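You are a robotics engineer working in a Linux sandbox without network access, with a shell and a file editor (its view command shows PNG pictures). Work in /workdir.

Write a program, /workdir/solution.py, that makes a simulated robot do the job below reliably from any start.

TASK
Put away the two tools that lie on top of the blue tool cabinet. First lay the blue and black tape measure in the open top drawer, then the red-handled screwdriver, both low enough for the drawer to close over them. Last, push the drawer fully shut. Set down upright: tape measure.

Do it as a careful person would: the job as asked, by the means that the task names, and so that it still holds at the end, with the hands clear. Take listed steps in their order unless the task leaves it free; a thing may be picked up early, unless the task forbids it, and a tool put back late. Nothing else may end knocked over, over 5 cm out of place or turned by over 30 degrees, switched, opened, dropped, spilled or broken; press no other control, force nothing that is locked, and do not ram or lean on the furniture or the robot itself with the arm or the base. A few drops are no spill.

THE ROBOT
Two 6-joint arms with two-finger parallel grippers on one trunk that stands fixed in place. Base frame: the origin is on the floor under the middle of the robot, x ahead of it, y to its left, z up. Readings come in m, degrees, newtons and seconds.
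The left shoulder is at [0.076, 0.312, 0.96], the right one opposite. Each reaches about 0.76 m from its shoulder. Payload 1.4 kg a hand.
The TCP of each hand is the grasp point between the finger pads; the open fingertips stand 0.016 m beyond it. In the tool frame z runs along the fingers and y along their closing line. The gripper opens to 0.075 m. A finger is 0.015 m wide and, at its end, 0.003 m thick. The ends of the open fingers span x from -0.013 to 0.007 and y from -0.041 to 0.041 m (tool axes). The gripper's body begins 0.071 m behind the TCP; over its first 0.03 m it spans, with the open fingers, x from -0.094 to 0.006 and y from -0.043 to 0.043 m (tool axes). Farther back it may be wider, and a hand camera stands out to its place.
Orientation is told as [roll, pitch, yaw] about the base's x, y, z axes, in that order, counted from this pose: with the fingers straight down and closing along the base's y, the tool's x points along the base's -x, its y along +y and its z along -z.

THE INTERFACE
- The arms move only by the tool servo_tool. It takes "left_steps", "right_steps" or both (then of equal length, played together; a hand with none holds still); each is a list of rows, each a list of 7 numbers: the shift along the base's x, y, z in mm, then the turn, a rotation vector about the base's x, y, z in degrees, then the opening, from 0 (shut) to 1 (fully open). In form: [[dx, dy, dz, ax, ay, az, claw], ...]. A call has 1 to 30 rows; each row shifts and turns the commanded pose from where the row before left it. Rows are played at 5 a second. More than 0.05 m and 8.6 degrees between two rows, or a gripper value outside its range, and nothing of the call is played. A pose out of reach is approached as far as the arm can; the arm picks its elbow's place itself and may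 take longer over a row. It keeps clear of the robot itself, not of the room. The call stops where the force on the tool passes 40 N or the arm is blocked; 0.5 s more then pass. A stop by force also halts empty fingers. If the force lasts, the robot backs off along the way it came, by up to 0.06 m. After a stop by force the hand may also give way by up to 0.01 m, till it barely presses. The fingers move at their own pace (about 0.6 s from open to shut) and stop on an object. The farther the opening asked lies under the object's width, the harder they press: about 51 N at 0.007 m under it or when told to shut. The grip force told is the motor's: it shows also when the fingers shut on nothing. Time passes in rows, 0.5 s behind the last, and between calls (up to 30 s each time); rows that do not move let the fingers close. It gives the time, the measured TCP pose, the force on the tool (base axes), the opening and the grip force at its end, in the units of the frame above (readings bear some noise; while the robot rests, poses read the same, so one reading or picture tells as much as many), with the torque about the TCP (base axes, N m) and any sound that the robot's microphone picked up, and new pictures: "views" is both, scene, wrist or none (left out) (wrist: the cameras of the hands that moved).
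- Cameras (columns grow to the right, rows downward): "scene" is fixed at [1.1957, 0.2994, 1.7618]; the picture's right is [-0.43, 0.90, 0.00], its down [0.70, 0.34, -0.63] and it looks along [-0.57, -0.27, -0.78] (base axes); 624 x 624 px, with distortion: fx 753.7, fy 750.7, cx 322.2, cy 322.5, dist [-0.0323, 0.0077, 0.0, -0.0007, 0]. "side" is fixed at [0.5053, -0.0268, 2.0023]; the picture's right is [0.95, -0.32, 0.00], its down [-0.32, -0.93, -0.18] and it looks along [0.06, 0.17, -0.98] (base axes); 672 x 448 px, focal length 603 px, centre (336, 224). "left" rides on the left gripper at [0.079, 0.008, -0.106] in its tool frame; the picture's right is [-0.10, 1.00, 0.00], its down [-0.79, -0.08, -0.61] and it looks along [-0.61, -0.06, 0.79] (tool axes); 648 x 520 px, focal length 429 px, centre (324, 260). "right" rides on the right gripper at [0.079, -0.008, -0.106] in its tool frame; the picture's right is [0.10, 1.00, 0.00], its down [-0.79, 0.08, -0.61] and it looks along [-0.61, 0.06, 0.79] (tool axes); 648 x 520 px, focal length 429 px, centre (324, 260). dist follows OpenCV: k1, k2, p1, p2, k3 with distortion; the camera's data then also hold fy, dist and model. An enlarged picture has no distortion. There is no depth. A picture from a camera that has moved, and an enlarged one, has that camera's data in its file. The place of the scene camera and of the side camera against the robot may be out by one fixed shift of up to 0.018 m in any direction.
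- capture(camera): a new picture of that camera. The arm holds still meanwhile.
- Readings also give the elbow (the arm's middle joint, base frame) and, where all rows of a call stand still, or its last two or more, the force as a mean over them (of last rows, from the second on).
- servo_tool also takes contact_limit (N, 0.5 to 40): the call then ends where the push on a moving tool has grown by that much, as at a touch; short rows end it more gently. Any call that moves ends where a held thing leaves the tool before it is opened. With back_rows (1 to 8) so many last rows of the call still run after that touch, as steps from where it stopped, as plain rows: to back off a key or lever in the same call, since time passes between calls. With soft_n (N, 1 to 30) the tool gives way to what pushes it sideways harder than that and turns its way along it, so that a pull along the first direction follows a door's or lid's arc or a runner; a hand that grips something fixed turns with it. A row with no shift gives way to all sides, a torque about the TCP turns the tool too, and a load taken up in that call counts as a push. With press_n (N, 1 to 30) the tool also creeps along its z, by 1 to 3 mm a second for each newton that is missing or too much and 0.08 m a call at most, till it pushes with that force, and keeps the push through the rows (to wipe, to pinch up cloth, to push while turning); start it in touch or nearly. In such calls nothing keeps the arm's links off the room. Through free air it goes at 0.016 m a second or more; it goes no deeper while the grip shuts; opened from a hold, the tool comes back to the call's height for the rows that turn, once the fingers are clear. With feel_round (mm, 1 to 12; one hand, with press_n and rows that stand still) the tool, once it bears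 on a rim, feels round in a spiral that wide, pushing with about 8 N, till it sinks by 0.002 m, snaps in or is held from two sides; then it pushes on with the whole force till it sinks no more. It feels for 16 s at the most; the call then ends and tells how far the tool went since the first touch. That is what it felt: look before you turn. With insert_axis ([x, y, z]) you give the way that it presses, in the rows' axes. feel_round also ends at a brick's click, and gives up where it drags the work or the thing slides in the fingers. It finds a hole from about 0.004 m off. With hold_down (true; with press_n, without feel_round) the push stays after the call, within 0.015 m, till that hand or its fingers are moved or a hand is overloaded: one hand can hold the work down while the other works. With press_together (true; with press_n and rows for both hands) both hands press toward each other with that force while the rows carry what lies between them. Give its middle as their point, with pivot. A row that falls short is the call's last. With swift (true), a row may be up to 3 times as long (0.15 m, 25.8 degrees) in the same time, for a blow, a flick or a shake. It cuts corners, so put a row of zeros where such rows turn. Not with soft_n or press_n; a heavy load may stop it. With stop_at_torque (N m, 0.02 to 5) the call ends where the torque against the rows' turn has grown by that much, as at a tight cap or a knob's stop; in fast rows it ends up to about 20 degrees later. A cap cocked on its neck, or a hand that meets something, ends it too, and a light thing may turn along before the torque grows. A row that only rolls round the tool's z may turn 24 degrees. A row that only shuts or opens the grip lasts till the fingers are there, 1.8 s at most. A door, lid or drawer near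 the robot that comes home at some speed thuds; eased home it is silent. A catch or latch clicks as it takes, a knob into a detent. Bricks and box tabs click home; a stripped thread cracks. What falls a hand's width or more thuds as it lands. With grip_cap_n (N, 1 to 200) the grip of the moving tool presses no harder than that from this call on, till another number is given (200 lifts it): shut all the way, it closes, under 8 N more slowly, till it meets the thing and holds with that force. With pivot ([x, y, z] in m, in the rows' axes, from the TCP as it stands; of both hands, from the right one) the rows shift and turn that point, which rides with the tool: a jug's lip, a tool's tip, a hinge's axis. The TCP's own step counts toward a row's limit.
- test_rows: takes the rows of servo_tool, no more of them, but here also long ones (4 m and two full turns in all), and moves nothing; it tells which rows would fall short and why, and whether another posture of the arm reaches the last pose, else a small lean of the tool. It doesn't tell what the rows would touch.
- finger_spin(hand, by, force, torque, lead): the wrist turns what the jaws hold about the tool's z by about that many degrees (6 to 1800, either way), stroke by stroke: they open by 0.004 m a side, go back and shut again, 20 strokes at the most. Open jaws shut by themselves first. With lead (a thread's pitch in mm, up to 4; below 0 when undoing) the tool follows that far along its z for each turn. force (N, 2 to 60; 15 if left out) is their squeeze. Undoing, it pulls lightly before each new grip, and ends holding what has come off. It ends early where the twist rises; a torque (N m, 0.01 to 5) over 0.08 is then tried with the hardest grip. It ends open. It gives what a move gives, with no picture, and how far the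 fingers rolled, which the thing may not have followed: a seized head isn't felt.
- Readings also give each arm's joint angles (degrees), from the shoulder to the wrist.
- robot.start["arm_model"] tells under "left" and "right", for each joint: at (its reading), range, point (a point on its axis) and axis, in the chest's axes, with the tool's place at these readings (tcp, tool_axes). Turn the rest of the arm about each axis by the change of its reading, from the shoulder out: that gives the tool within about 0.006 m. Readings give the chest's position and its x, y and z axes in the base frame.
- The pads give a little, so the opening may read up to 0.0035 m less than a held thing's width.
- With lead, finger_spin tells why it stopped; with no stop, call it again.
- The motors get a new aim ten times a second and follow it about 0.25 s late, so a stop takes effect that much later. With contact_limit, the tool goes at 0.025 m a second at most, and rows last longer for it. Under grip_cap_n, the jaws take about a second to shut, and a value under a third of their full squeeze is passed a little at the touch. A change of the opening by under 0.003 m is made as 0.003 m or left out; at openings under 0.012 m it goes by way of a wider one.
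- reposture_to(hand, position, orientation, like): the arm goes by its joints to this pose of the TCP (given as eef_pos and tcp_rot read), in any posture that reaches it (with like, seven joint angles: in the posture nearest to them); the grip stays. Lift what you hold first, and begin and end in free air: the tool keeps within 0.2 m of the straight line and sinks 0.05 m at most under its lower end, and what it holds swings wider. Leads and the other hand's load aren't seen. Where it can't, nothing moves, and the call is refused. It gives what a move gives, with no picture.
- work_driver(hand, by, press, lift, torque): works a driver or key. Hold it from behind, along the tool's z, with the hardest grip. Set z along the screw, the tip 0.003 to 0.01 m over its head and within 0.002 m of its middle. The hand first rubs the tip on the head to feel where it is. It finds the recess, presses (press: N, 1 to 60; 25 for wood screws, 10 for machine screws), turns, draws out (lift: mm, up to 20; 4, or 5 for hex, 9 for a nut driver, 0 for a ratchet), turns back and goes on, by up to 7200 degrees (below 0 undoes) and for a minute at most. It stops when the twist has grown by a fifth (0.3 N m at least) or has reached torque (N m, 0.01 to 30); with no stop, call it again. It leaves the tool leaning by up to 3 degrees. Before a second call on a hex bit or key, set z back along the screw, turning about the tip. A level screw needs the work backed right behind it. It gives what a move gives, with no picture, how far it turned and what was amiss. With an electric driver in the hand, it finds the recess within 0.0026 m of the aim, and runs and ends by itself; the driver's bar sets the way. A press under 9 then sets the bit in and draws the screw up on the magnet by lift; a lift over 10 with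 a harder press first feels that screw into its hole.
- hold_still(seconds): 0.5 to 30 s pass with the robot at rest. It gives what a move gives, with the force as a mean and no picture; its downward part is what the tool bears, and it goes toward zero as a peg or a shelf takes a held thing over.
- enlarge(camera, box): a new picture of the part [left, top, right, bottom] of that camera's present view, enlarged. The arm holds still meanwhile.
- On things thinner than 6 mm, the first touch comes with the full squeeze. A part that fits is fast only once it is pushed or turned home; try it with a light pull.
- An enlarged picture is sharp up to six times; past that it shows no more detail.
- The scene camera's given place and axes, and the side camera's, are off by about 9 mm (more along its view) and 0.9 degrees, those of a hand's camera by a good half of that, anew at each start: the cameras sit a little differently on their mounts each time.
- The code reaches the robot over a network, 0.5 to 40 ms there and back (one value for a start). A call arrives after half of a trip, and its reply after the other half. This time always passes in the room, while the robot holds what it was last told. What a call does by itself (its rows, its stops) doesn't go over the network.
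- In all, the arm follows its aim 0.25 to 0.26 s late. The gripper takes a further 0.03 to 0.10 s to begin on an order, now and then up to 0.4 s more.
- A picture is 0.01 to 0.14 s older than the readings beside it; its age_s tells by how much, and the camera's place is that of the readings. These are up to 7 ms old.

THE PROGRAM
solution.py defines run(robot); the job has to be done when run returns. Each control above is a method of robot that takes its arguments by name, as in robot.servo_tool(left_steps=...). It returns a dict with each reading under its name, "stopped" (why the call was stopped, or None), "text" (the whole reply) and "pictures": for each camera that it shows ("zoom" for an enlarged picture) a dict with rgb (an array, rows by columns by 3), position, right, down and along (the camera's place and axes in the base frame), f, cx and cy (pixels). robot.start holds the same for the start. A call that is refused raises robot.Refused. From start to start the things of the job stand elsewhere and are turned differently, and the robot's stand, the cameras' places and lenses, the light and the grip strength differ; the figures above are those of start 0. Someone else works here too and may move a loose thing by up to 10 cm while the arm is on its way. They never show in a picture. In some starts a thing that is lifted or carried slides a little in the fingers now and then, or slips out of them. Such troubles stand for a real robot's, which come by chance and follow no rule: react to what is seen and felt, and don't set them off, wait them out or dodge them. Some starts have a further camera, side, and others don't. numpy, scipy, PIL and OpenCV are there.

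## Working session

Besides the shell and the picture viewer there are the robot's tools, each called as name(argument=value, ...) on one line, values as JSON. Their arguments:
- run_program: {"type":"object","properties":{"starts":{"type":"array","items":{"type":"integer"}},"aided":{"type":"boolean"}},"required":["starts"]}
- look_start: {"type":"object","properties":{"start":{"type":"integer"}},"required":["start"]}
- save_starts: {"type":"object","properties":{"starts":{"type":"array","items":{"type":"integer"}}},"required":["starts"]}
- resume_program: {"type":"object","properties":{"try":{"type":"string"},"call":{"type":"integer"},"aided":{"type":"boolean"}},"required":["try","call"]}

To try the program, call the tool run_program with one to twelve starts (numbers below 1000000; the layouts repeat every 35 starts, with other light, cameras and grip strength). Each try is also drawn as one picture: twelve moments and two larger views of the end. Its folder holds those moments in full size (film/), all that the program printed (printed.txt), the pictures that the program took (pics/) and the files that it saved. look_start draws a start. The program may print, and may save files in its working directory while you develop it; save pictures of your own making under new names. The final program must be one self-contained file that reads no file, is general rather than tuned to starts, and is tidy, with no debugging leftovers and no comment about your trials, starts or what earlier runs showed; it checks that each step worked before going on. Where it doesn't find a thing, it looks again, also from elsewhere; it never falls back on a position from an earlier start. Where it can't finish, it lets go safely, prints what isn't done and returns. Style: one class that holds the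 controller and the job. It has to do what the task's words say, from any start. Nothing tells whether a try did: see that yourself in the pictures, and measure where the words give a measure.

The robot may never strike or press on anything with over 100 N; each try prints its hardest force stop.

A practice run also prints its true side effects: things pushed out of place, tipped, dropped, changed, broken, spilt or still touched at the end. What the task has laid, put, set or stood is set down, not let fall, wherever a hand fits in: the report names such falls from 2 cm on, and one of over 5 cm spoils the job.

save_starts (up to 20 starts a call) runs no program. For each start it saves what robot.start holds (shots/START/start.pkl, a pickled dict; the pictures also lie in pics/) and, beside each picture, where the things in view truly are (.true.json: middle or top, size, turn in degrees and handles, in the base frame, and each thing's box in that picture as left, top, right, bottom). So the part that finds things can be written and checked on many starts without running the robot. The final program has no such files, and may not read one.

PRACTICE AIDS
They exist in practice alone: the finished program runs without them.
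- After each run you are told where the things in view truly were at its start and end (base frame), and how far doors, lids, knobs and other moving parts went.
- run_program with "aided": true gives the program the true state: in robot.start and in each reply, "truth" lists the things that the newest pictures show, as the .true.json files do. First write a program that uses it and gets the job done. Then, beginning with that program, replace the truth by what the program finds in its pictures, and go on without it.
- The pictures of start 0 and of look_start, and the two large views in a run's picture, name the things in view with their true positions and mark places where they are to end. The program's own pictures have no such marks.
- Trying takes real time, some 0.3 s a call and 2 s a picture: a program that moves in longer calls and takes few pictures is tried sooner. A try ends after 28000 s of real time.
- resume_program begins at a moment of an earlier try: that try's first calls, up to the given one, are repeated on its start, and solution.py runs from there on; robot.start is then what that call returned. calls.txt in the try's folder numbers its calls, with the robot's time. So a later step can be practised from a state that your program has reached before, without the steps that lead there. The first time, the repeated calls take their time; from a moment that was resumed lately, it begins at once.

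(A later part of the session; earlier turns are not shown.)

```bash
cd /workdir && cat parts/p4_plans.py parts/p5_job.py
```

```text
# ---------------------------------------------------------------- grips and strokes

SPAN = {TAPE: OPEN, SCREWDRIVER: OPEN, RULER: 0.056}  # the fingers' gap before a grasp
RELEASE = 0.052                                       # their gap on letting go
APPROACH, HOVER = 0.075, 0.135                        # the straight ways to a grasp and down into the drawer
NO_LOAD = np.zeros((0, 4))


def leaning(heading, tilt):
    """Tool orientations: the fingers point down and lean toward the heading, and they close across it."""
    return turn(Z, heading) @ turn(Y, -np.asarray(tilt, float)) @ DOWN


def fingertip_drop(tool, gap):
    """How far the lowest corner of the fingertips lies below the TCP."""
    corners = np.stack(grid((0.003, -0.01), (-gap / 2, gap / 2), [0.016]), -1)
    return -(corners @ tool[..., 2, :3, None])[..., 0].min(-1)


def finger_front(hand, tool):
    """How far the shut fingers reach ahead of the TCP, into the cabinet, at the height of the drawer's pull."""
    spheres = np.vstack(gripper_parts(hand, 0)[:2])
    spheres = moved_spheres(tool, np.linspace(spheres[:-1], spheres[1:], 5).reshape(-1, 4))
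    level = np.abs(spheres[..., 2] - PULL_HEIGHT) < 0.011
    return np.where(level, spheres[..., 1] + spheres[..., 3] - tool[..., None, 1, 3], -0.03).max(-1)


def raised(pose, heights):
    """Each pose at each of these heights above itself, along a new last axis."""
    return shift(0, 0, np.asarray(heights, float)) @ pose[..., None, :, :]


def backed(pose, distances):
    """Each tool pose drawn back along the fingers by each of these distances, along a new last axis."""
    return pose[..., None, :, :] @ shift(0, 0, -np.asarray(distances, float))


def apart(poses, pose):
    """How far the gripper has to go from the pose to each of the poses."""
    points = [(0, 0, 0), (0.08, 0, -0.12), (-0.08, 0, -0.07)]
    return np.linalg.norm(carry(poses, points) - carry(pose, points), axis=-1).max(-1)


def grips(name):
    """Tool poses in the thing's frame before and after the fingers have squared it, and how poor each is."""
    if name == RULER:
        tilt, spot = grid((45, 40, 50, 35, 30), (0.026, 0.018, 0.036, 0.05))
        tool = shift(spot - HALF[RULER][0], 0, -HALF[RULER][2]) @ leaning(0, tilt) @ shift(*-FINGERTIP)
        return tool, tool, np.abs(tilt - 45) / 10 + np.abs(spot - 0.026) / 0.03
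    end, slant, bank, tilt, spot = grid((0, 180), np.arange(-30, 31, 7.5), (-8, 0, 8), np.arange(-40, 66, 5), (0, 1))
    tool = leaning(end, tilt)
    askew = turn(Z, slant) @ turn(X, bank) @ tool
    if name == TAPE:
        point = shift(-0.01 * spot * np.cos(np.radians(end)) * np.sign(tilt), 0, 0.006 + 0.009 * spot)
    else:
        point = shift(-0.046 - 0.016 * spot, 0, fingertip_drop(askew, OPEN) - HALF[name][2] + 0.002)
    return point @ askew, point @ tool, (slant / 25) ** 2 + (bank / 10) ** 2 + (tilt / 70) ** 2 + 0.2 * spot


# Seen from above, as complex numbers: the centre of friction, its radius, and the circles that make up the outline,
# with their radii and the heights up to which the ruler's edge takes hold of them.
FOOTPRINT = {TAPE: (0.0, 0.028, np.add(*grid((-0.026, 0, 0.026), (-0.007j, 0.007j))), np.full(6, 0.008), np.ones(6)),
             SCREWDRIVER: (-0.04, 0.035, np.r_[np.linspace(-0.086, -0.012, 6), np.linspace(0.006, 0.097, 14)] + 0j,
                           np.r_[0.016, 0.016, 0.015, 0.015, 0.014, 0.012, np.full(14, 0.004)],
                           np.r_[np.full(6, 0.02), np.linspace(0.012, 0.007, 14)])}


def pushed(name, centre, facing, stroke, friction):
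    """Where a thing's centre of friction goes, and how it faces, as the ruler moves along each stroke.

    The strokes tell, step by step, where the ruler's far end is, which way it points, and its height and gradient."""
    middle, radius, circles, radii, tops = FOOTPRINT[name]
    tips, directions, heights, gradient = stroke
    strokes = np.arange(len(tips))
    centre, facing = np.broadcast_to(centre, len(tips)), np.broadcast_to(facing, len(tips))
    centres, facings = [centre], [facing]
    for tip, along, height, motion in zip(tips.T[1:], directions.T[1:], heights.T[1:], np.diff(tips).T):
        for _ in range(2):
            spots = (centre[:, None] + facing[:, None] * (circles - middle) - tip[:, None]) / along[:, None]
            away = spots - np.minimum(spots.real, 0)
            edge = np.maximum(height, 0)[:, None] - gradient * np.minimum(spots.real, 0)
            depth = np.where(edge < tops, radii + 0.0015 - np.abs(away), 0)
            deepest = strokes, depth.argmax(1)
            normal = np.exp(1j * np.angle(away[deepest])) * along
            lever = facing * (circles - middle)[deepest[1]] - radii[deepest[1]] * normal
            turning = (normal * lever.conj()) / radius
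            push = np.maximum(depth[deepest], 0) / (1 + turning.imag ** 2)
            slip = (motion / normal).imag - push * turning.imag * turning.real
            drag = np.clip(slip / (1 + turning.real ** 2), -friction * push, friction * push)
            centre = centre + normal * (push + 1j * drag)
            facing = facing * np.exp(1j * (push * turning.imag + drag * turning.real) / radius)
            motion = 0 * motion
        centres.append(centre)
        facings.append(facing)
    return np.transpose(centres), np.transpose(facings)


def on_mat(name, pose):
    """A thing's centre of friction and the way it faces."""
    facing = np.exp(1j * np.radians(place_of(pose)[2]))
    return complex(*pose[:2, 3]) + facing * FOOTPRINT[name][0], facing


def shortfall(name, centre, facing, axis):
    """By how much a thing lies too far from the arm's axis for an easy grasp; least if it points along the arm."""
    askew = facing * np.exp(-1j * np.angle(centre - axis))
    reach = 0.62 if name == TAPE else 0.575 + 0.015 * askew.real
    return np.abs(centre - axis) - reach + 0.09 * askew.imag ** 2 + 0.1 * askew.imag ** 12


# A stroke's numbers: the ruler's angle to the arm, how far its end passes the thing, the angle between the stroke and
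# the ruler's normal, the stroke's length, how far the ruler turns on the way, its slope and its lean.
STROKE_LOW = np.array([-120, -0.01, -45, 0.03, -30, 3, 10])
STROKE_HIGH = np.array([120, 0.11, 45, 0.15, 30, 10, 30])
STANDOFF = 0.018


def strokes(name, centre, facing, axis, numbers, steps):
    """The strokes with these numbers, and the poses of the ruler on its edge along them.

    The ruler's far end bears lightly on the mat, but for where the ruler has to pass over the rim."""
    angle, overshoot, swerve, length, twist, slope, lean = np.clip(numbers, STROKE_LOW, STROKE_HIGH).T[..., None]
    middle, _, circles, radii, _ = FOOTPRINT[name]
    side, share, gradient = np.where(angle > 0, 1, -1), np.linspace(0, 1, steps), np.tan(np.radians(slope))
    along = np.exp(1j * (np.angle(centre - axis) + np.radians(angle)))
    spots = facing * (circles - middle) / along
    behind = np.where(spots.real - radii < overshoot + STANDOFF, radii - side * spots.imag, 0).max(1, keepdims=True)
    heading = 1j * side * np.exp(1j * side * np.radians(swerve))
    tips = centre + along * (overshoot - 1j * side * (behind + STANDOFF) + heading * length * share)
    directions = along * np.exp(1j * side * np.radians(twist) * share)
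    back = np.linspace(0, 0.2, 11)
    edge = tips[..., None] - back * directions[..., None]
    off_mat = (np.abs(edge.real) > HALF_WIDTH - 0.022) | (np.abs(edge.imag - DEPTH / 2) > DEPTH / 2 - 0.022)
    heights = np.where(off_mat, 0.011 - back * gradient[..., None], -1).max(-1, initial=-0.005)
    attitude = turn(Z, np.degrees(np.angle(directions))) @ turn(Y, slope) @ turn(X, -side * (90 - lean))
    corner = shift(-HALF[RULER][0], -side * HALF[RULER][1], 0)
    return (tips, directions, heights, gradient), shift(tips.real, tips.imag, TOP + heights) @ attitude @ corner


def stroke_cost(name, centre, facing, axis, numbers, others):
    """What is left to do after each stroke, over the likely errors; more if the thing is jammed, passed over or left still."""
    (tips, directions, heights, gradient), _ = strokes(name, centre, facing, axis, numbers, 40)
    middle, _, circles, radii, _ = FOOTPRINT[name]
    costs = []
    for slide, skew, friction in ((0.014, 8, 0.15), (-0.01, -8, 0.15), (0.014, -8, 0.5), (-0.01, 8, 0.5)):
        centres, facings = pushed(name, centre + slide * directions[:, 0], facing * np.exp(1j * np.radians(skew)),
                                  (tips, directions, heights + skew / 2500, gradient), friction)
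        spots = centres[:, ::13, None] + facings[:, ::13, None] * (circles - middle)
        spheres = np.stack(np.broadcast_arrays(spots.real, spots.imag, TOP + 0.015, radii), -1)
        room = np.minimum(room_within(spheres, surface_bounds(TOP, 0)), gaps(spheres, others).min(-1))
        cramped = np.maximum(0.04 - room, 0)
        left = np.maximum(shortfall(name, centres[:, -1], facings[:, -1], axis), -0.03)
        still = np.maximum(0.04 - np.abs(spots[:, -1] - spots[:, 0]).max(1), 0)
        costs.append(left + 2 * cramped[:, -1] + 2 * (cramped.max(1) - cramped[:, 0]) + 1.5 * still)
    passing = np.abs(tips - centres) * gradient + np.maximum(heights, 0)
    too_high = np.maximum(passing[:, 10:].mean(1) - 0.008, 0)
    return (np.mean(costs, 0) + np.max(costs, 0)) / 2 + 0.05 * np.abs(tips[:, -1] - tips[:, 0]) + 6 * too_high


def paced(hand, corners, pace):
    """Joint angles along a path through the corners, a row apart: the hand goes about pace metres in each."""
    fine = np.vstack([np.linspace(one, other, 40) for one, other in zip(corners, corners[1:])])
    tools = links(hand, fine)[3]
    points = carry(tools, [(0, 0, 0), (0.2, 0, -0.15), (-0.1, 0, 0.1), (0, 0.2, -0.15)])
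    effort = np.r_[0, np.cumsum(np.linalg.norm(np.diff(points, axis=0), axis=-1).max(1) / pace + 1e-9)]
    share = np.linspace(0, 1, int(effort[-1] * 1.2) + 3)[1:]
    eased = effort[-1] * (share - 0.2 * np.sin(2 * np.pi * share) / (2 * np.pi))
    return np.transpose([np.interp(eased, effort, angles) for angles in fine.T])

# ---------------------------------------------------------------- the job

class Setback(Exception):
    """A step has not worked; the job looks again and goes on from what it then sees."""


class Job:
    """The controller of the arms and cameras, and the job that is done with them."""

    def __init__(self, robot):
        self.robot, self.state = robot, robot.start
        self.random = np.random.default_rng(0)
        self.hand = HANDS[0]                                   # the hand that is at work
        self.base = {}                                         # the robot's pose, as each arm has it
        self.offset = {hand: np.zeros(6) for hand in HANDS}    # true joint angles less those read
        self.mount = {hand: np.eye(4) for hand in HANDS}       # true pose of the hand's camera in its given one
        self.lead = {hand: np.zeros(6) for hand in HANDS}      # how far the command runs ahead for friction
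        self.command = {hand: links(hand, self.read_joints(hand))[3] for hand in HANDS}
        self.claw = {hand: 1.0 for hand in HANDS}
        self.calibrated = set()
        self.cameras = {}                                      # true poses of the fixed cameras
        self.opening = None                                    # how far the drawer stands out
        self.things = {}                                       # poses of the things that lie about
        self.held, self.in_hand = None, None                   # what the hand holds, and its pose in the tool
        self.taken_from = None                                 # where that lay
        self.ruler_home = None                                 # where the ruler belongs, while it is borrowed
        self.stroke = STROKE_LOW                               # the stroke that was planned last

    # ------------------------------------------------------------ where the arm is and may go

    def read_joints(self, hand):
        return np.delete(np.array(self.state[f'{hand}_joint angles'], float), 2)

    def joints(self, hand=None):
        hand = hand or self.hand
        return self.read_joints(hand) + self.offset[hand]

    def tool(self):
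        return self.base[self.hand] @ links(self.hand, self.joints())[3]

    def gap(self, hand=None):
        return self.state[f'{hand or self.hand}_finger_gap']

    def solve(self, poses):
        return joints_for(self.hand, inverse(self.base[self.hand]) @ poses, self.offset[self.hand])

    def obstacles(self, without=(), opening=None):
        """The cabinet, the trunk, the other arm and the things, but for those named."""
        other = HANDS[self.hand == HANDS[0]]
        return ([(np.eye(4), boxes) for boxes in room_boxes(self.opening if opening is None else opening)]
                + [(self.base[self.hand], TRUNK)]
                + [(self.base[other] @ link, boxes) for link, boxes in zip(links(other, self.joints(other)), LINK_BOXES)]
                + [(pose, BOXES[name]) for name, pose in self.things.items() if name not in without])

    def clearance(self, joints, obstacles, gap=None, load=None, grounded=False):
        """How far the arm in each posture keeps from the obstacles, with a load of spheres in the tool's frame.

        Grounded fingers and loads may come close to the first obstacle, the surfaces that things lie on."""
        base = self.base[self.hand]
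        parts = arm_parts(self.hand, joints, self.gap() if gap is None else gap, base)
        if load is None and self.held:
            load = moved_spheres(self.in_hand, BODY[self.held])
        low = parts[:2] + ([] if load is None else [moved_spheres(base @ links(self.hand, joints)[3], load)])
        return np.minimum(gaps(np.concatenate(low, -2), obstacles[grounded:]).min(-1),
                          gaps(np.concatenate(parts[2:], -2), obstacles).min(-1))

    def merit(self, paths, obstacles, gap, load=None):
        """Rates each path of tool poses by its room to the joints' limits and to obstacles; -inf if it has too little."""
        joints, margin = self.solve(paths)
        margin, room = margin.min(-1), np.zeros(len(paths))
        possible = np.flatnonzero(margin > 3)
        for batch in np.array_split(possible, len(possible) // 200 + 1):
            room[batch] = self.clearance(joints[batch], obstacles, gap, load, True).min(-1, initial=1)
        return np.where(room > 0.009, np.minimum(margin, 12) / 12 + np.minimum(room, 0.025) / 0.0125, -np.inf)

    def postures(self, count, margin):
        """Random postures over the cabinet and its drawer that keep that far from everything."""
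        axis = carry(inverse(self.base[self.hand]), [(0, 0, TOP)])[0] - YAW_AXIS[self.hand]
        facing = MIRROR[self.hand] * np.degrees(np.arctan2(axis[1], axis[0]))
        joints = self.random.uniform((facing - 40, -20, 30, -50, 35, -100), (facing + 40, 55, 130, 82, 145, 100),
                                     (count, 6))
        tools = self.base[self.hand] @ links(self.hand, joints)[3]
        joints = joints[(tools[:, 2, 3] > TOP) & (tools[:, 2, 3] < 1.25) & (tools[:, 2, 2] < 0.3)]
        return joints[self.clearance(joints, self.obstacles()) > margin]

    def route(self, goal, margin):
        """The corners of a free path in joint space from where the arm is to the goal."""
        obstacles, ends = self.obstacles(), np.array([self.joints(), goal])
        room = self.clearance(ends, obstacles) - 0.003

        def free(one, other):
            path = np.linspace(one, other, int(np.abs(other - one).max() / 1.5) + 2)
            from_ends = np.abs(path[:, None] - ends).max(2)
            return (self.clearance(path, obstacles) > np.minimum((room + 0.0005 * from_ends).min(1), margin)).all()

        if free(*ends):
            return ends
        between = ends[0] + self.random.uniform(0, 1, (500, 1)) * (ends[1] - ends[0])
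        between = between + self.random.normal(size=(500, 6)) * self.random.uniform(3, 18, (500, 1))
        between = between[self.solve(self.base[self.hand] @ links(self.hand, between)[3])[1] > 3]
        nodes = np.vstack([ends, between[self.clearance(between, obstacles) > margin][:120], self.postures(150, margin)])
        lengths, proven = np.linalg.norm(nodes[:, None] - nodes, axis=2) + 10, set()
        for _ in range(400):
            before, order = shortest_path(lengths, indices=1, return_predecessors=True)[1], [0]
            while before[order[-1]] >= 0:
                order.append(before[order[-1]])
            if len(order) == 1:
                break
            for edge in zip(order, order[1:]):
                if edge not in proven and not free(*nodes[list(edge)]):
                    lengths[edge] = lengths[edge[::-1]] = np.inf
                    break
                proven.add(edge)
            else:
                return nodes[order]
        raise Setback('there is no free way for the arm')

    # ------------------------------------------------------------ moving

    def play(self, path, steer=True, **options):
        """Moves the arm through the postures, one a row; tells whether a touch has stopped it.

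        In free air it steers: how far the arm then falls short is made up for in later moves."""
        hand, last, rows, aims = self.hand, self.joints(), [], []
        for joints in path:
            self.lead[hand] = np.clip(self.lead[hand] + 3 * (joints - last), -FRICTION, FRICTION)
            last, aim = joints, links(hand, joints - self.offset[hand] + self.lead[hand])[3]
            step = difference(aim, self.command[hand])
            count = int(max(np.linalg.norm(step[:3]) / 0.14, np.linalg.norm(step[3:]) / 0.047)) + 1
            rows += [(np.r_[1000 * step[3:], np.degrees(step[:3])] / count).tolist() + [self.claw[hand]]] * count
            self.command[hand] = aim
        for first in range(0, len(rows), 30):
            self.state = self.robot.servo_tool(**{f'{hand}_steps': rows[first:first + 30]}, **options)
            short = any('out of reach' in key for key in self.state)
            LOG('  play', len(rows), options or '', 'tcp', self.tool()[:3, 3].round(4), 'err', (1000 * difference(self.tool(), self.base[hand] @ links(hand, last)[3])[3:]).round(1), 'F', self.state[f'{hand}_force'], 'gap', self.gap(), EXTRA(self.state))
            if self.state['stopped'] or short:
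                self.lead[hand] = np.zeros(6)
                self.command[hand] = links(hand, self.read_joints(hand))[3]
                self.check_grip()
                if 'contact_limit' not in options or short:
                    raise Setback(f"the arm has not got through: {self.state['stopped'] or 'out of reach'}")
                return True
        if steer:
            trailing = difference(links(hand, self.read_joints(hand) + self.lead[hand])[3], self.command[hand])
            self.command[hand] = advance(self.command[hand], 0.7 * trailing)
        self.check_grip()
        return False

    def check_grip(self):
        if self.held and self.gap() < 0.02:
            name, self.held = self.held, None
            raise Setback(f'the {name} has slipped out of the fingers')

    def travel(self, goal, margin=0.025):
        """Goes round whatever is in the way to a tool pose, or to a posture."""
        goal = self.solve(goal)[0] if np.ndim(goal) == 2 else goal
        self.play(paced(self.hand, self.route(goal, margin), 0.025 if self.held else 0.035))

    def glide(self, pose, pace=0.015, **options):
        """Goes to the tool pose in a straight line; tells whether a touch has stopped it."""
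        start = self.tool()
        step = difference(pose, start)
        count = int(max(np.linalg.norm(step[3:]), 0.25 * np.linalg.norm(step[:3])) / pace) + 1
        joints, margin = self.solve(advance(start, np.arange(1, count + 1)[:, None] / count * step))
        if margin[-1] < -3:
            raise Setback('a pose is out of reach')
        return self.play(joints, **options)

    def settle(self, pose, pace=0.015, tolerance=0.003):
        """Goes to the tool pose in a straight line, and makes up for what the soft joints fall short."""
        for _ in range(4):
            self.glide(pose, pace)
            miss = difference(pose, self.tool())
            if np.linalg.norm(miss[3:]) < tolerance and np.linalg.norm(miss[:3]) < 0.02:
                break

    def touch_down(self, pose):
        """Sinks from just above the pose till the hand, or what it holds, bears on something; gives how far above."""
        depth = 0.0
        for _ in range(4):
            touched = self.glide(shift(0, 0, -depth - 0.008) @ pose, 0.004, steer=False, contact_limit=8)
            above = self.tool()[2, 3] - pose[2, 3]
            LOG('touch', touched, round(above, 4), (1000 * difference(self.tool(), pose)[3:5]).round(1))
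            if above < 0.006 and (touched or above > -depth - 0.003):
                break
            depth += 0.005 * (above < 0)
        if not touched:
            self.glide(self.tool(), steer=False)
        return above

    def set_fingers(self, gap):
        self.claw[self.hand] = min(gap / OPEN, 1.0)
        self.state = self.robot.servo_tool(**{f'{self.hand}_steps': [[0.0] * 6 + [self.claw[self.hand]]] * 3})
        LOG('  fingers', gap, self.gap(), self.state[f'{self.hand}_finger_force'], EXTRA(self.state))

    # ------------------------------------------------------------ looking

    def picture(self, camera):
        """A new view from that camera, with the arms marked in it."""
        reply = self.robot.capture(camera=camera)
        LOGSTATE(self, reply)
        view = view_of(reply['pictures'][camera])
        if camera in HANDS:
            view['joints'] = self.read_joints(camera)
            view['in_tool'] = inverse(links(camera, view['joints'])[3]) @ view['given']
            view['pose'] = self.tool() @ view['in_tool']
            cover(view, arm_parts(camera, self.joints(), self.gap(), self.base[camera])[:3], 0.007)
            view['pose'] = view['pose'] @ self.mount[camera]
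        elif camera in self.cameras:
            view['pose'] = self.cameras[camera]
        for hand in set(HANDS) - {camera}:
            cover(view, arm_parts(hand, self.joints(hand), self.gap(hand), self.base.get(hand, np.eye(4))), 0.008)
        return view

    def outline(self, view):
        return cabinet_outline(view, self.opening)

    def look(self):
        """New views from the fixed cameras and the working hand's, ready to find things in."""
        views = [self.picture(camera) for camera in (*self.cameras, self.hand)]
        edges_only = self.without(views[-1], [self.held] if self.held else [])
        register(edges_only, self.outline, (4, 2), edges_only['pose'], (0.2, 0.2, 0.2, 0.002, 0.002, 0.002))
        LOG('look', round(edges_only['share'], 2), edges_only['count'], (difference(edges_only['pose'], views[-1]['pose']) * np.repeat([57.3, 1000], 3)).round(1))
        if edges_only['share'] > 0.6:
            views[-1]['pose'] = edges_only['pose']
        for view in views:
            prepare(view, self.opening)
        return views

    def without(self, view, names):
        """The view, with the named things marked as hiding what is behind them."""
        view = dict(view, hidden=view['hidden'].copy())
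        poses = dict(self.things, **({self.held: self.tool() @ self.in_hand} if self.held else {}))
        cover(view, [moved_spheres(poses[name], BODY[name]) for name in names if name in poses], 0.007)
        return view

    def find_cabinet(self):
        """Finds the cabinet, and with it the true poses of the fixed cameras."""
        names = [camera for camera in self.robot.start['pictures'] if camera not in HANDS]
        for attempt in range(4):
            views, fits = [self.picture(camera) for camera in names], []
            for guess in np.concatenate([cabinet_guesses(view, (4 + 2 * attempt) // len(views)) for view in views]):
                fits.append((*fit_cabinet(views, guess, self.random), [dict(view) for view in views]))
            agreement, self.opening, views = max(fits, key=lambda fit: fit[0])
            LOG('cabinet', round(agreement), self.opening, [round(view['share'], 2) for view in views])
            good = {name: view for name, view in zip(names, views) if view['share'] > 0.7 and view['count'] > 80}
            if good:
                break
            self.step_aside()
        else:
            raise Setback('the cabinet cannot be found')
        middle = shift(0, 0, TOP)
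        places = np.array([place_of(view['given'] @ inverse(view['pose']) @ middle) for view in good.values()])
        places[:, 2] = places[0, 2] + wrap(places[:, 2] - places[0, 2])
        self.base = {hand: inverse(flat(places.mean(0))) for hand in HANDS}
        self.cameras = {name: view['pose'] for name, view in good.items()}

    def step_aside(self):
        """Raises both hands a little and draws them in, out of the fixed cameras' way."""
        for self.hand in HANDS:
            joints = self.joints()
            tool = links(self.hand, joints)[3]
            high = joints_for(self.hand, shift(0, 0, max(1.02 - tool[2, 3], 0)) @ tool)[0]
            self.play(paced(self.hand, [joints, high, np.r_[high[0], max(high[1] - 12, -30), high[2:]]], 0.02))

    def rise(self):
        """Lifts the hand straight up, above the cabinet's top."""
        tool = self.tool()
        poses = raised(tool, np.arange(0, 1.03 - tool[2, 3], 0.005))
        poses = poses[self.solve(poses)[1] > 1]
        if len(poses):
            self.glide(poses[-1], 0.02)

    def vantages(self, points):
        """Postures that keep well clear of everything, and which of the points the hand's camera has in view from each."""
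        view = self.without(self.picture(self.hand), [self.held] if self.held else [])
        joints = self.postures(5000, 0.03 if self.hand in self.calibrated else 0.055)
        cameras = self.base[self.hand] @ links(self.hand, joints)[3] @ view['in_tool'] @ self.mount[self.hand]
        return joints, cameras, in_picture(view, points, cameras)

    def calibrate(self):
        """Looks at the cabinet from several postures, to learn where the hand and its camera truly are."""
        a = HALF_WIDTH
        along, y = grid(np.linspace(-a, a, 14), (0, DEPTH, -self.opening))
        x, across_top = grid((-a, a), np.linspace(0, DEPTH, 12))
        points = np.c_[np.r_[along, x], np.r_[y, across_top], np.r_[np.where(y < 0, 0.925, RIM), np.full(len(x), RIM)]]
        joints, cameras, seen = self.vantages(points)
        worth = np.sqrt(seen[:, :len(y)].sum(1) * seen[:, len(y):].sum(1)) * np.clip(cameras[:, 2, 3] - TOP, 0, 0.18)
        novelty, views = np.full(len(joints), 60.0), []
        for _ in range(14):
            choice = joints[(worth * novelty ** 0.7).argmax()]
            novelty = np.minimum(novelty, np.linalg.norm((joints - choice) * (1.2, 1, 0.7, 0.7, 1, 0.5), axis=1))
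            self.travel(choice, 0.045)
            view = self.picture(self.hand)
            align(view, self.outline, view['pose'], self.tool()[:3, 3], (2.2, 2.2, 2.2, 0.012, 0.012, 0.008), self.random)
            register(view, self.outline, (5, 3), view['pose'], (1, 1, 1, 0.008, 0.008, 0.008))
            LOG('calib', choice.round(), round(view['share'], 2), view['count'])
            views += [view] if view['share'] > 0.7 and view['count'] > 70 else []
            if len(views) >= 7 and self.adjust(views):
                self.calibrated.add(self.hand)
                return
        raise Setback("the hand's camera does not make out the cabinet")

    def adjust(self, views):
        """Fits the robot's pose, the joints' offsets, the camera's mount and the opening to the hand's views."""
        hand, base, opening, middle = self.hand, self.base[self.hand], self.opening, shift(0, 0, TOP)
        scale = np.r_[np.radians((0.5, 0.5, 1)), 0.02, 0.02, 0.004, (0.4, 1, 1, 2, 1.5, 3),
                      np.radians((0.4, 0.4, 0.4)), 0.004, 0.004, 0.007, 0.005]
        read, in_tool = (np.array([view[key] for view in views]) for key in ('joints', 'in_tool'))

        def model(numbers):
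            values = numbers * scale
            return middle @ nudge(values[:6]) @ inverse(middle) @ base, values[6:12], nudge(values[12:18]), values[18]

        def cameras(numbers):
            robot, offset, mount, _ = model(numbers)
            return robot @ links(hand, read + offset)[3] @ in_tool @ mount

        def errors(numbers, width):
            misses = []
            for view, camera in zip(views, cameras(numbers)):
                points, *found = view['edges']
                drawn_out = np.outer(points[:, 1] < -0.05, (0, model(numbers)[3], 0))
                misses.append(edge_errors(view, (points - drawn_out, *found), camera))
            return np.r_[0.3 * softened(np.concatenate(misses), width), numbers]

        numbers = np.zeros(len(scale))
        for width, reach in ((20, 0), (5, 0), (1.5, 6), (1.2, 4), (1.2, 3)):
            numbers = least_squares(errors, numbers, max_nfev=12, args=(width,)).x
            for view, camera in zip(views, cameras(numbers)):
                if reach:
                    view['pose'] = camera
                    match_edges(view, self.outline, reach)
        shares = [view['share'] for view in views]
        LOG('adjust', np.round(shares, 2), (numbers * scale * np.r_[[57.3] * 3, [1000] * 3, [1] * 6, [57.3] * 3, [1000] * 4]).round(1))
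        if np.median(shares) < 0.6:
            return False
        self.base[hand], self.offset[hand], self.mount[hand], further = model(numbers)
        self.opening = opening + further
        return True
```

```bash
cd /workdir && cat parts/p6_job.py
```

```text
    # ------------------------------------------------------------ finding things

    def axis(self):
        return complex(*carry(self.base[self.hand], [YAW_AXIS[self.hand]])[0, :2])

    def spot(self, views, name):
        """Looks for the thing in the views, on the top and in the drawer, and notes its pose; tells whether it is seen."""
        views = [self.without(view, {TAPE, RULER, self.held} - {name}) for view in views]
        known = self.things.get(name)
        levels = (FLOOR,) if name in (RULER, PENCIL) and self.ruler_home is None else (TOP, FLOOR)
        found = [search(views, name, level, np.eye(4), self.opening, self.random, known) for level in levels]
        pose, score, possible = max(found, key=lambda one: one[1])
        if known is not None:
            before = np.ravel(evidence(views, name, known[None]))
            if before[0] > 0.985 * score - 5:
                pose, score, possible = known, *before
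        seen = score > max(LEAST[name][0], LEAST[name][1] * possible)
        LOG('spot', name, seen, round(score), round(score / (possible + 1), 2), pose is not None and np.r_[place_of(pose), pose[2, 3]].round(3), TRUTH(self, name, pose))
        if seen:
            if name == RULER and abs(complex(*carry(pose, [(0.1, 0, 0)])[0, :2]) - self.axis()) < abs(complex(*pose[:2, 3]) - self.axis()):
                pose = pose @ turn(Z, 180)
            self.things[name] = pose
        return seen

    def inspect(self, views):
        """Finds how the held thing sits in the fingers, in which it may slide and pivot."""
        views = [self.without(view, {TAPE}) for view in views]
        tool, scale = self.tool(), np.r_[np.radians((1, 6, 1)), 0.006, 0.002, 0.006]
        possible = evidence(views, self.held, (tool @ self.in_hand)[None])[1][0]

        def rate(steps):
            prior = np.log1p(steps ** 2).sum(1) + 0.3 * (steps[:, [0, 2, 4]] ** 2).sum(1)
            return evidence(views, self.held, tool @ nudge(steps * scale) @ self.in_hand)[0] - 0.012 * possible * prior

        starts = self.random.normal(size=(800, 6)) * (1, 2, 1, 1, 1, 1) * np.linspace(0, 1.5, 800)[:, None]
        best = climb(rate, starts, np.full(6, 0.4), self.random)
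        LOG('inspect', round(possible), (rate(np.array([0 * best, best])) / (possible + 1)).round(2), (best * scale * np.repeat([57.3, 1000], 3)).round(1), TRUTH(self, self.held, tool @ nudge(best * scale) @ self.in_hand))
        if rate(best[None])[0] > max(LEAST[self.held][0], 0.15 * possible):
            self.in_hand = nudge(best * scale) @ self.in_hand

    def survey(self, *needed):
        """Looks at where everything is; while a needed thing is not seen, looks again from elsewhere."""
        for attempt in range(6):
            views = self.look()
            self.check_grip()
            if self.held in (RULER, SCREWDRIVER):
                self.inspect(views)
            seen = {name for name in (RULER, TAPE, SCREWDRIVER, PENCIL) if name != self.held and self.spot(views, name)}
            missing = [name for name in needed if name not in seen]
            if not missing:
                return
            self.look_elsewhere(missing[0] if attempt < 2 else None)
        raise Setback(f'the {missing[0]} is nowhere to be seen')

    def look_elsewhere(self, name):
        """Moves the hand's camera to a new view of where the thing was last seen, or else of the top or the drawer."""
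        if name in self.things:
            points = carry(self.things[name], BODY[name][:, :3])
        else:
            level = self.random.choice((TOP, FLOOR))
            points = np.c_[self.random.uniform(*surface_bounds(level, self.opening), (40, 2)), np.full(40, level)]
        joints, cameras, seen = self.vantages(points)
        height = np.clip(cameras[:, 2, 3] - points[0, 2], 0, 0.2)
        novelty = np.minimum(np.abs(joints - self.joints()).max(1), 25)
        self.travel(joints[(seen.mean(1) * height * novelty * self.random.uniform(0.8, 1, len(joints))).argmax()])

    # ------------------------------------------------------------ planning

    def staying(self, starts):
        """A bonus, up to one, for plans that start where the hand already is."""
        return np.clip(1.5 - apart(starts, self.tool()) / 0.04, 0, 1)

    def grasps(self, name):
        """The grips that the arm can take on the thing: their ways in, the thing's poses in the tool, and ratings."""
        pose, (before, after, cost) = self.things[name], grips(name)
        tools, obstacles = pose @ before, self.obstacles([name])
        if name == RULER:
            paths = raised(tools, (0.08, 0, 0.04, 0.12, 0.16))
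        else:
            paths = np.concatenate([backed(tools, (APPROACH, 0, APPROACH / 2)), raised(tools, [0.03])], 1)
            obstacles.append((pose, BOXES[name]))
        rating = self.merit(paths, obstacles, SPAN[name], NO_LOAD) - cost
        possible = np.isfinite(rating)
        return paths[possible, :2], inverse(after[possible]), rating[possible]

    def berths(self, name, in_hand):
        """The poses in the drawer at which the arm can set the thing down, best first, and their ratings.

        The tape measure needs bare floor to stand on; the screwdriver may lie across the ruler if it must."""
        bounds = surface_bounds(FLOOR, self.opening)
        places = grid(*(np.arange(low + 0.03, high - 0.03, 0.015) for low, high in bounds.T), np.arange(0, 360, 10))
        poses = flat(np.transpose(places), FLOOR + HALF[name][2])
        poses = poses[self.solve(raised(poses @ inverse(in_hand), (0, HOVER)))[1].min(1) > 3]
        spheres, ignored = moved_spheres(poses, BODY[name]), [name] + [RULER] * (name == SCREWDRIVER)
        room = {other: gaps(spheres, [(pose, BOXES[other])]).min(-1) for other, pose in self.things.items()}
        free = np.min([room_within(spheres, bounds)] + [room[other] for other in room if other not in ignored], 0)
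        chosen = np.flatnonzero(free > 0.011)
        chosen = chosen[::len(chosen) // 1500 + 1]
        tools, load = poses[chosen] @ inverse(in_hand), moved_spheres(in_hand, BODY[name])
        rating = self.merit(raised(tools, np.linspace(0, HOVER, 4)), self.obstacles(ignored), RELEASE, load)
        if RULER in room:
            rating += 200 * np.clip(room[RULER][chosen], 0, 0.004)
        order = np.argsort(-rating)[:np.isfinite(rating).sum()]
        return poses[chosen[order]], rating[order]

    def room_left(self, poses):
        """For each berth of the tape measure, how well the arm can then take the ruler and lay down the screwdriver."""
        later = []
        if RULER in self.things:
            paths, in_hand, rating = self.grasps(RULER)
            later.append((RULER, paths[:, 1], in_hand, rating))
        for end in (0, 180):
            in_hand = inverse(shift(-0.046, 0, 0) @ leaning(end, 45))
            berths, rating = (values[:300:4] for values in self.berths(SCREWDRIVER, in_hand))
            later.append((SCREWDRIVER, berths @ inverse(in_hand), in_hand, rating))
        total = np.zeros(len(poses))
        for name, tools, in_hand, rating in later:
            parts = arm_parts(self.hand, self.solve(tools)[0], RELEASE, self.base[self.hand])
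            spheres = np.concatenate(parts[:5] + [moved_spheres(tools @ in_hand, BODY[name])], -2)
            room = np.array([gaps(spheres, [(pose, BOXES[TAPE])]).min(-1) for pose in poses])
            total += (rating + 80 * np.minimum(room, 0.03) - 4 * (room < 0.012)).max(1, initial=-1)
        return total

    def plan_grasp(self, name):
        paths, in_hand, rating = self.grasps(name)
        if not len(paths):
            raise Setback(f'the {name} cannot be grasped where it lies')
        best = (rating + 0.6 * self.staying(paths[:, 0])).argmax()
        return paths[best, 0], paths[best, 1], in_hand[best]

    def plan_berth(self):
        poses, rating = self.berths(self.held, self.in_hand)
        if not len(poses):
            raise Setback(f'there is no room for the {self.held} in the drawer')
        starts = shift(0, 0, HOVER) @ poses @ inverse(self.in_hand)
        rating = rating + 0.6 * self.staying(starts)
        if self.held == TAPE:
            rating += self.room_left(poses)
        return starts[rating.argmax()], poses[rating.argmax()]

    def plan_return(self):
        """Plans to lay what is held where it was taken from; the ruler, where it belongs."""
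        home = self.ruler_home if self.held == RULER else self.taken_from
        x, y, heading = grid(*[np.linspace(-1, 1, 7)] * 3)
        poses = home @ flat(np.c_[0.021 * x, 0.021 * y, 9 * heading])
        paths = raised(poses @ inverse(self.in_hand), np.linspace(0, TOP + 0.055 - home[2, 3], 5))
        rating = self.merit(paths, self.obstacles(), RELEASE) - 1.5 * (x ** 2 + y ** 2 + heading ** 2)
        if not np.isfinite(rating.max()):
            raise Setback(f'the {self.held} cannot be laid back')
        return paths[rating.argmax(), -1], poses[rating.argmax()]

    def plan_stroke(self, name):
        """Plans the stroke of the ruler that brings the thing nearest to a grasp."""
        centre, facing = on_mat(name, self.things[name])
        axis, obstacles, above = self.axis(), self.obstacles([name]), shift(0, 0, 2 * HALF[name][2] + 0.015)
        others = [(pose, BOXES[other]) for other, pose in self.things.items() if other != name]

        def tool_poses(numbers, steps):
            return strokes(name, centre, facing, axis, numbers, steps)[1] @ inverse(self.in_hand)

        def rate(numbers):
            tools = tool_poses(numbers, 4)
            paths = np.concatenate([tools, above @ tools[:, [0, -1]]], 1)
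            rating = 0.01 * (self.merit(paths, obstacles, self.gap(), NO_LOAD) + self.staying(paths[:, -2]))
            fits = np.flatnonzero(np.isfinite(rating))
            room = np.minimum(self.clearance(self.solve(tools[fits, 0])[0], [(self.things[name], BOXES[name])], load=NO_LOAD),
                              gaps(moved_spheres(tools[fits] @ self.in_hand, BODY[RULER]), others).min((1, 2), initial=1))
            rating[fits] -= stroke_cost(name, centre, facing, axis, numbers[fits], others) + (room < 0.02)
            return rating

        starts = self.random.uniform(STROKE_LOW, STROKE_HIGH, (30000, len(STROKE_LOW)))
        starts = np.vstack([self.stroke, starts[self.solve(tool_poses(starts, 2))[1].min(1) > 3][:1500]])
        self.stroke = climb(rate, starts, (STROKE_HIGH - STROKE_LOW) * (0.04, 0.1, 0.15, 0.15, 0.15, 0.2, 0.2), self.random)
        self.stroke = np.clip(self.stroke, STROKE_LOW, STROKE_HIGH)
        if rate(self.stroke[None])[0] < -1:
            raise Setback(f'the ruler does not reach the {name}')
        tools = tool_poses(self.stroke[None], int(self.stroke[3] / 0.005) + 2)[0]
        LOG('stroke', self.stroke.round(3), rate(self.stroke[None]).round(3), PREDICT(self, name))
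        return above @ tools[0], tools

    def plan_push(self):
        """Plans how the shut fingers push the drawer's pull home: tool poses at its start and end, and a rating."""
        x, swing, first_tilt, last_tilt = grid(np.arange(-0.26, 0.27, 0.04), np.arange(-60, 61, 15), *[np.arange(0, 61, 10)] * 2)
        rating, ends = -np.abs(first_tilt - last_tilt) / 60 - np.abs(x), []
        for opening, tilt in ((self.opening, first_tilt), (0, last_tilt)):
            heading = np.degrees(np.angle(x + 1j * (PULL_FRONT - opening) - self.axis())) + swing
            tool = leaning(heading, tilt)
            tool = shift(x, 0, PULL_HEIGHT - 0.017 + fingertip_drop(tool, 0)) @ tool
            ends.append(shift(0, PULL_FRONT - opening - finger_front(self.hand, tool), 0) @ tool)
            rating += 0.7 * np.sin(np.radians(heading))
        steps = np.array([difference(last, first) for first, last in zip(*ends)])
        merits = []
        for share in np.linspace(0, 1, 4):
            tools = shift(0, -0.025, 0) @ nudge(share * steps * np.repeat((1, 0), 3))
            tools[:, :3, :3] = tools[:, :3, :3] @ ends[0][:, :3, :3]
            tools[:, :3, 3] += ends[0][:, :3, 3] + share * steps[:, 3:]
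            paths = np.stack([tools, shift(0, 0.01, 0) @ tools], 1)
            merits.append(self.merit(paths, self.obstacles(self.things, (1 - share) * self.opening), 0))
        rating += np.min(merits, 0)
        return ends[0][rating.argmax()], ends[1][rating.argmax()], rating.max()

    # ------------------------------------------------------------ the steps

    def line_up(self, plan, *needed):
        """Goes to where the plan starts, then looks and plans anew, till it still starts there; gives the rest of it."""
        for attempt in range(5):
            start, *rest = plan()
            if attempt and apart(start, self.tool()) < 0.04:
                self.settle(start)
                return rest
            self.travel(start)
            self.settle(start, tolerance=0.006)
            self.survey(*needed)
        raise Setback('things keep changing their places')

    def pick(self, name):
        self.set_fingers(SPAN[name])
        tool, in_hand = self.line_up(lambda: self.plan_grasp(name), name)
        start = self.tool()
        if name == RULER:
            self.settle(shift(0, 0, 0.018) @ tool, tolerance=0.002)
            self.touch_down(tool)
        else:
            self.settle(tool, 0.01, 0.002)
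        self.set_fingers(0)
        if abs(self.gap() - 0.031) > 0.006:
            self.set_fingers(SPAN[name])
            self.glide(start)
            raise Setback(f'the fingers have missed the {name}')
        self.held, self.in_hand, self.taken_from = name, in_hand, self.things.pop(name)
        if name == RULER and self.ruler_home is None:
            self.ruler_home = self.taken_from
        LOG('picked', name, TRUTH(self, name, self.tool() @ self.in_hand))
        self.glide(shift(0, 0, 0.03) @ tool, 0.008)
        if name == RULER:
            self.glide(shift(0, 0, 0.16) @ tool)

    def set_down(self, plan):
        """Carries what is held to the pose that the plan gives, and lets go of it once it bears on the surface."""
        name, (pose,) = self.held, self.line_up(plan)
        start, tool = self.tool(), pose @ inverse(self.in_hand)
        self.settle(shift(0, 0, 0.02) @ tool, 0.012, 0.002)
        if self.touch_down(tool) > 0.015:
            self.glide(start)
            raise Setback(f'something is in the way of the {name}')
        self.held, self.things[name] = None, pose
        self.set_fingers(RELEASE)
        self.glide(shift(0, 0, 0.04) @ self.tool(), 0.008)
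        self.glide(start)

    def rake(self, name):
        """Draws the thing nearer with one stroke of the ruler."""
        (tools,) = self.line_up(lambda: self.plan_stroke(name), name)
        self.settle(shift(0, 0, 0.022) @ tools[0], 0.01, 0.002)
        self.glide(tools[0], 0.008, steer=False)
        LOG('at stroke', TRUTH(self, RULER, self.tool() @ self.in_hand))
        STROKELOG(self, name, 0)
        self.play(self.solve(tools[1:])[0], steer=False)
        STROKELOG(self, name, 1)
        LOG('in stroke', TRUTH(self, RULER, self.tool() @ self.in_hand), 'lag', (1000 * difference(self.tool() @ self.in_hand @ shift(.156, 0, 0), tools[-1] @ self.in_hand @ shift(.156, 0, 0))[3:]).round())
        self.glide(tools[-5], 0.006, steer=False)
        self.glide(shift(0, 0, 2 * HALF[name][2] + 0.015) @ tools[-5])

    def stow(self, name):
        """Takes the next step toward having the thing in the drawer; tells whether it is there."""
        if self.held == name:
            self.set_down(self.plan_berth)
            return False
        self.survey(name, *[RULER] * (self.ruler_home is not None and not self.held))
        if self.ruler_home is not None and not self.held:
            away = place_of(inverse(self.ruler_home) @ self.things[RULER])
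            if np.hypot(*away[:2]) < 0.04 and abs(away[2]) < 20 and self.things[RULER][2, 3] < TOP:
                self.ruler_home = None
            else:
                self.pick(RULER)
                return False
        inside = self.things[name][2, 3] < TOP
        ease = self.grasps(name)[2].max(initial=-np.inf)
        LOG('stow', name, inside, round(ease, 2))
        if self.held:
            if inside or ease > 1.2:
                self.set_down(self.plan_return)
            else:
                self.rake(name)
        elif inside:
            return True
        elif ease > 0:
            self.pick(name)
        else:
            self.survey(RULER)
            self.pick(RULER)
        return False

    def hand_over(self):
        """Takes the working hand away from the drawer, and makes the other one ready."""
        joints = self.postures(1000, 0.05)
        lane = [(np.eye(4), [[(-HALF_WIDTH, -0.6, 0), (HALF_WIDTH, 0.1, 2)]])]
        self.travel(joints[self.clearance(joints, lane).argmax()])
        self.hand = HANDS[self.hand == HANDS[0]]
        if self.hand not in self.calibrated:
            self.calibrate()

    def shut_drawer(self):
        """Pushes the drawer shut; tells whether it is shut."""
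        if self.plan_push()[2] < 1:
            self.hand_over()
        first, last, rating = self.plan_push()
        if not np.isfinite(rating):
            raise Setback('the drawer cannot be reached')
        self.set_fingers(0)
        self.travel(shift(0, -0.03, 0) @ first)
        self.settle(shift(0, -0.02, 0) @ first)
        self.glide(shift(0, -0.03, 0) @ last, 0.008)
        touched = self.glide(shift(0, 0.06, 0) @ last, 0.004, steer=False, contact_limit=15)
        short = last[1, 3] - self.tool()[1, 3]
        LOG('pushed', touched, round(short, 4))
        self.glide(shift(0, -0.05, 0) @ self.tool())
        self.rise()
        self.opening = max(short, 0)
        return short < 0.008

    def get_ready(self):
        """Finds the cabinet, frees the hands, and calibrates the one that is nearer to the top."""
        self.find_cabinet()
        distances = {}
        for self.hand in HANDS:
            distances[self.hand] = abs(self.axis() - 0.5j * DEPTH)
            if self.clearance(self.joints(), self.obstacles()[:2]) < 0.06:
                self.rise()
        self.hand = min(distances, key=distances.get)
        self.calibrate()
        return True

    def persist(self, step, *arguments):
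        """Repeats the step till it tells that its work is done."""
        setbacks = []
        for _ in range(40):
            try:
                if step(*arguments):
                    return
            except (Setback, self.robot.Refused) as setback:
                setbacks.append(setback)
                print(f'Trying again, as {setback}.')
                LOG('SETBACK', setback)
                if len(setbacks) > 5:
                    raise Setback(setback) from None
        raise Setback('it takes too many attempts')

    def work(self):
        try:
            self.persist(self.get_ready)
            self.persist(self.stow, TAPE)
            self.persist(self.stow, SCREWDRIVER)
            self.persist(self.shut_drawer)
            print('Both tools are in the drawer, and it is shut.')
        except Setback as setback:
            print(f'Not finished, as {setback}.')


def run(robot):
    Job(robot).work()
```

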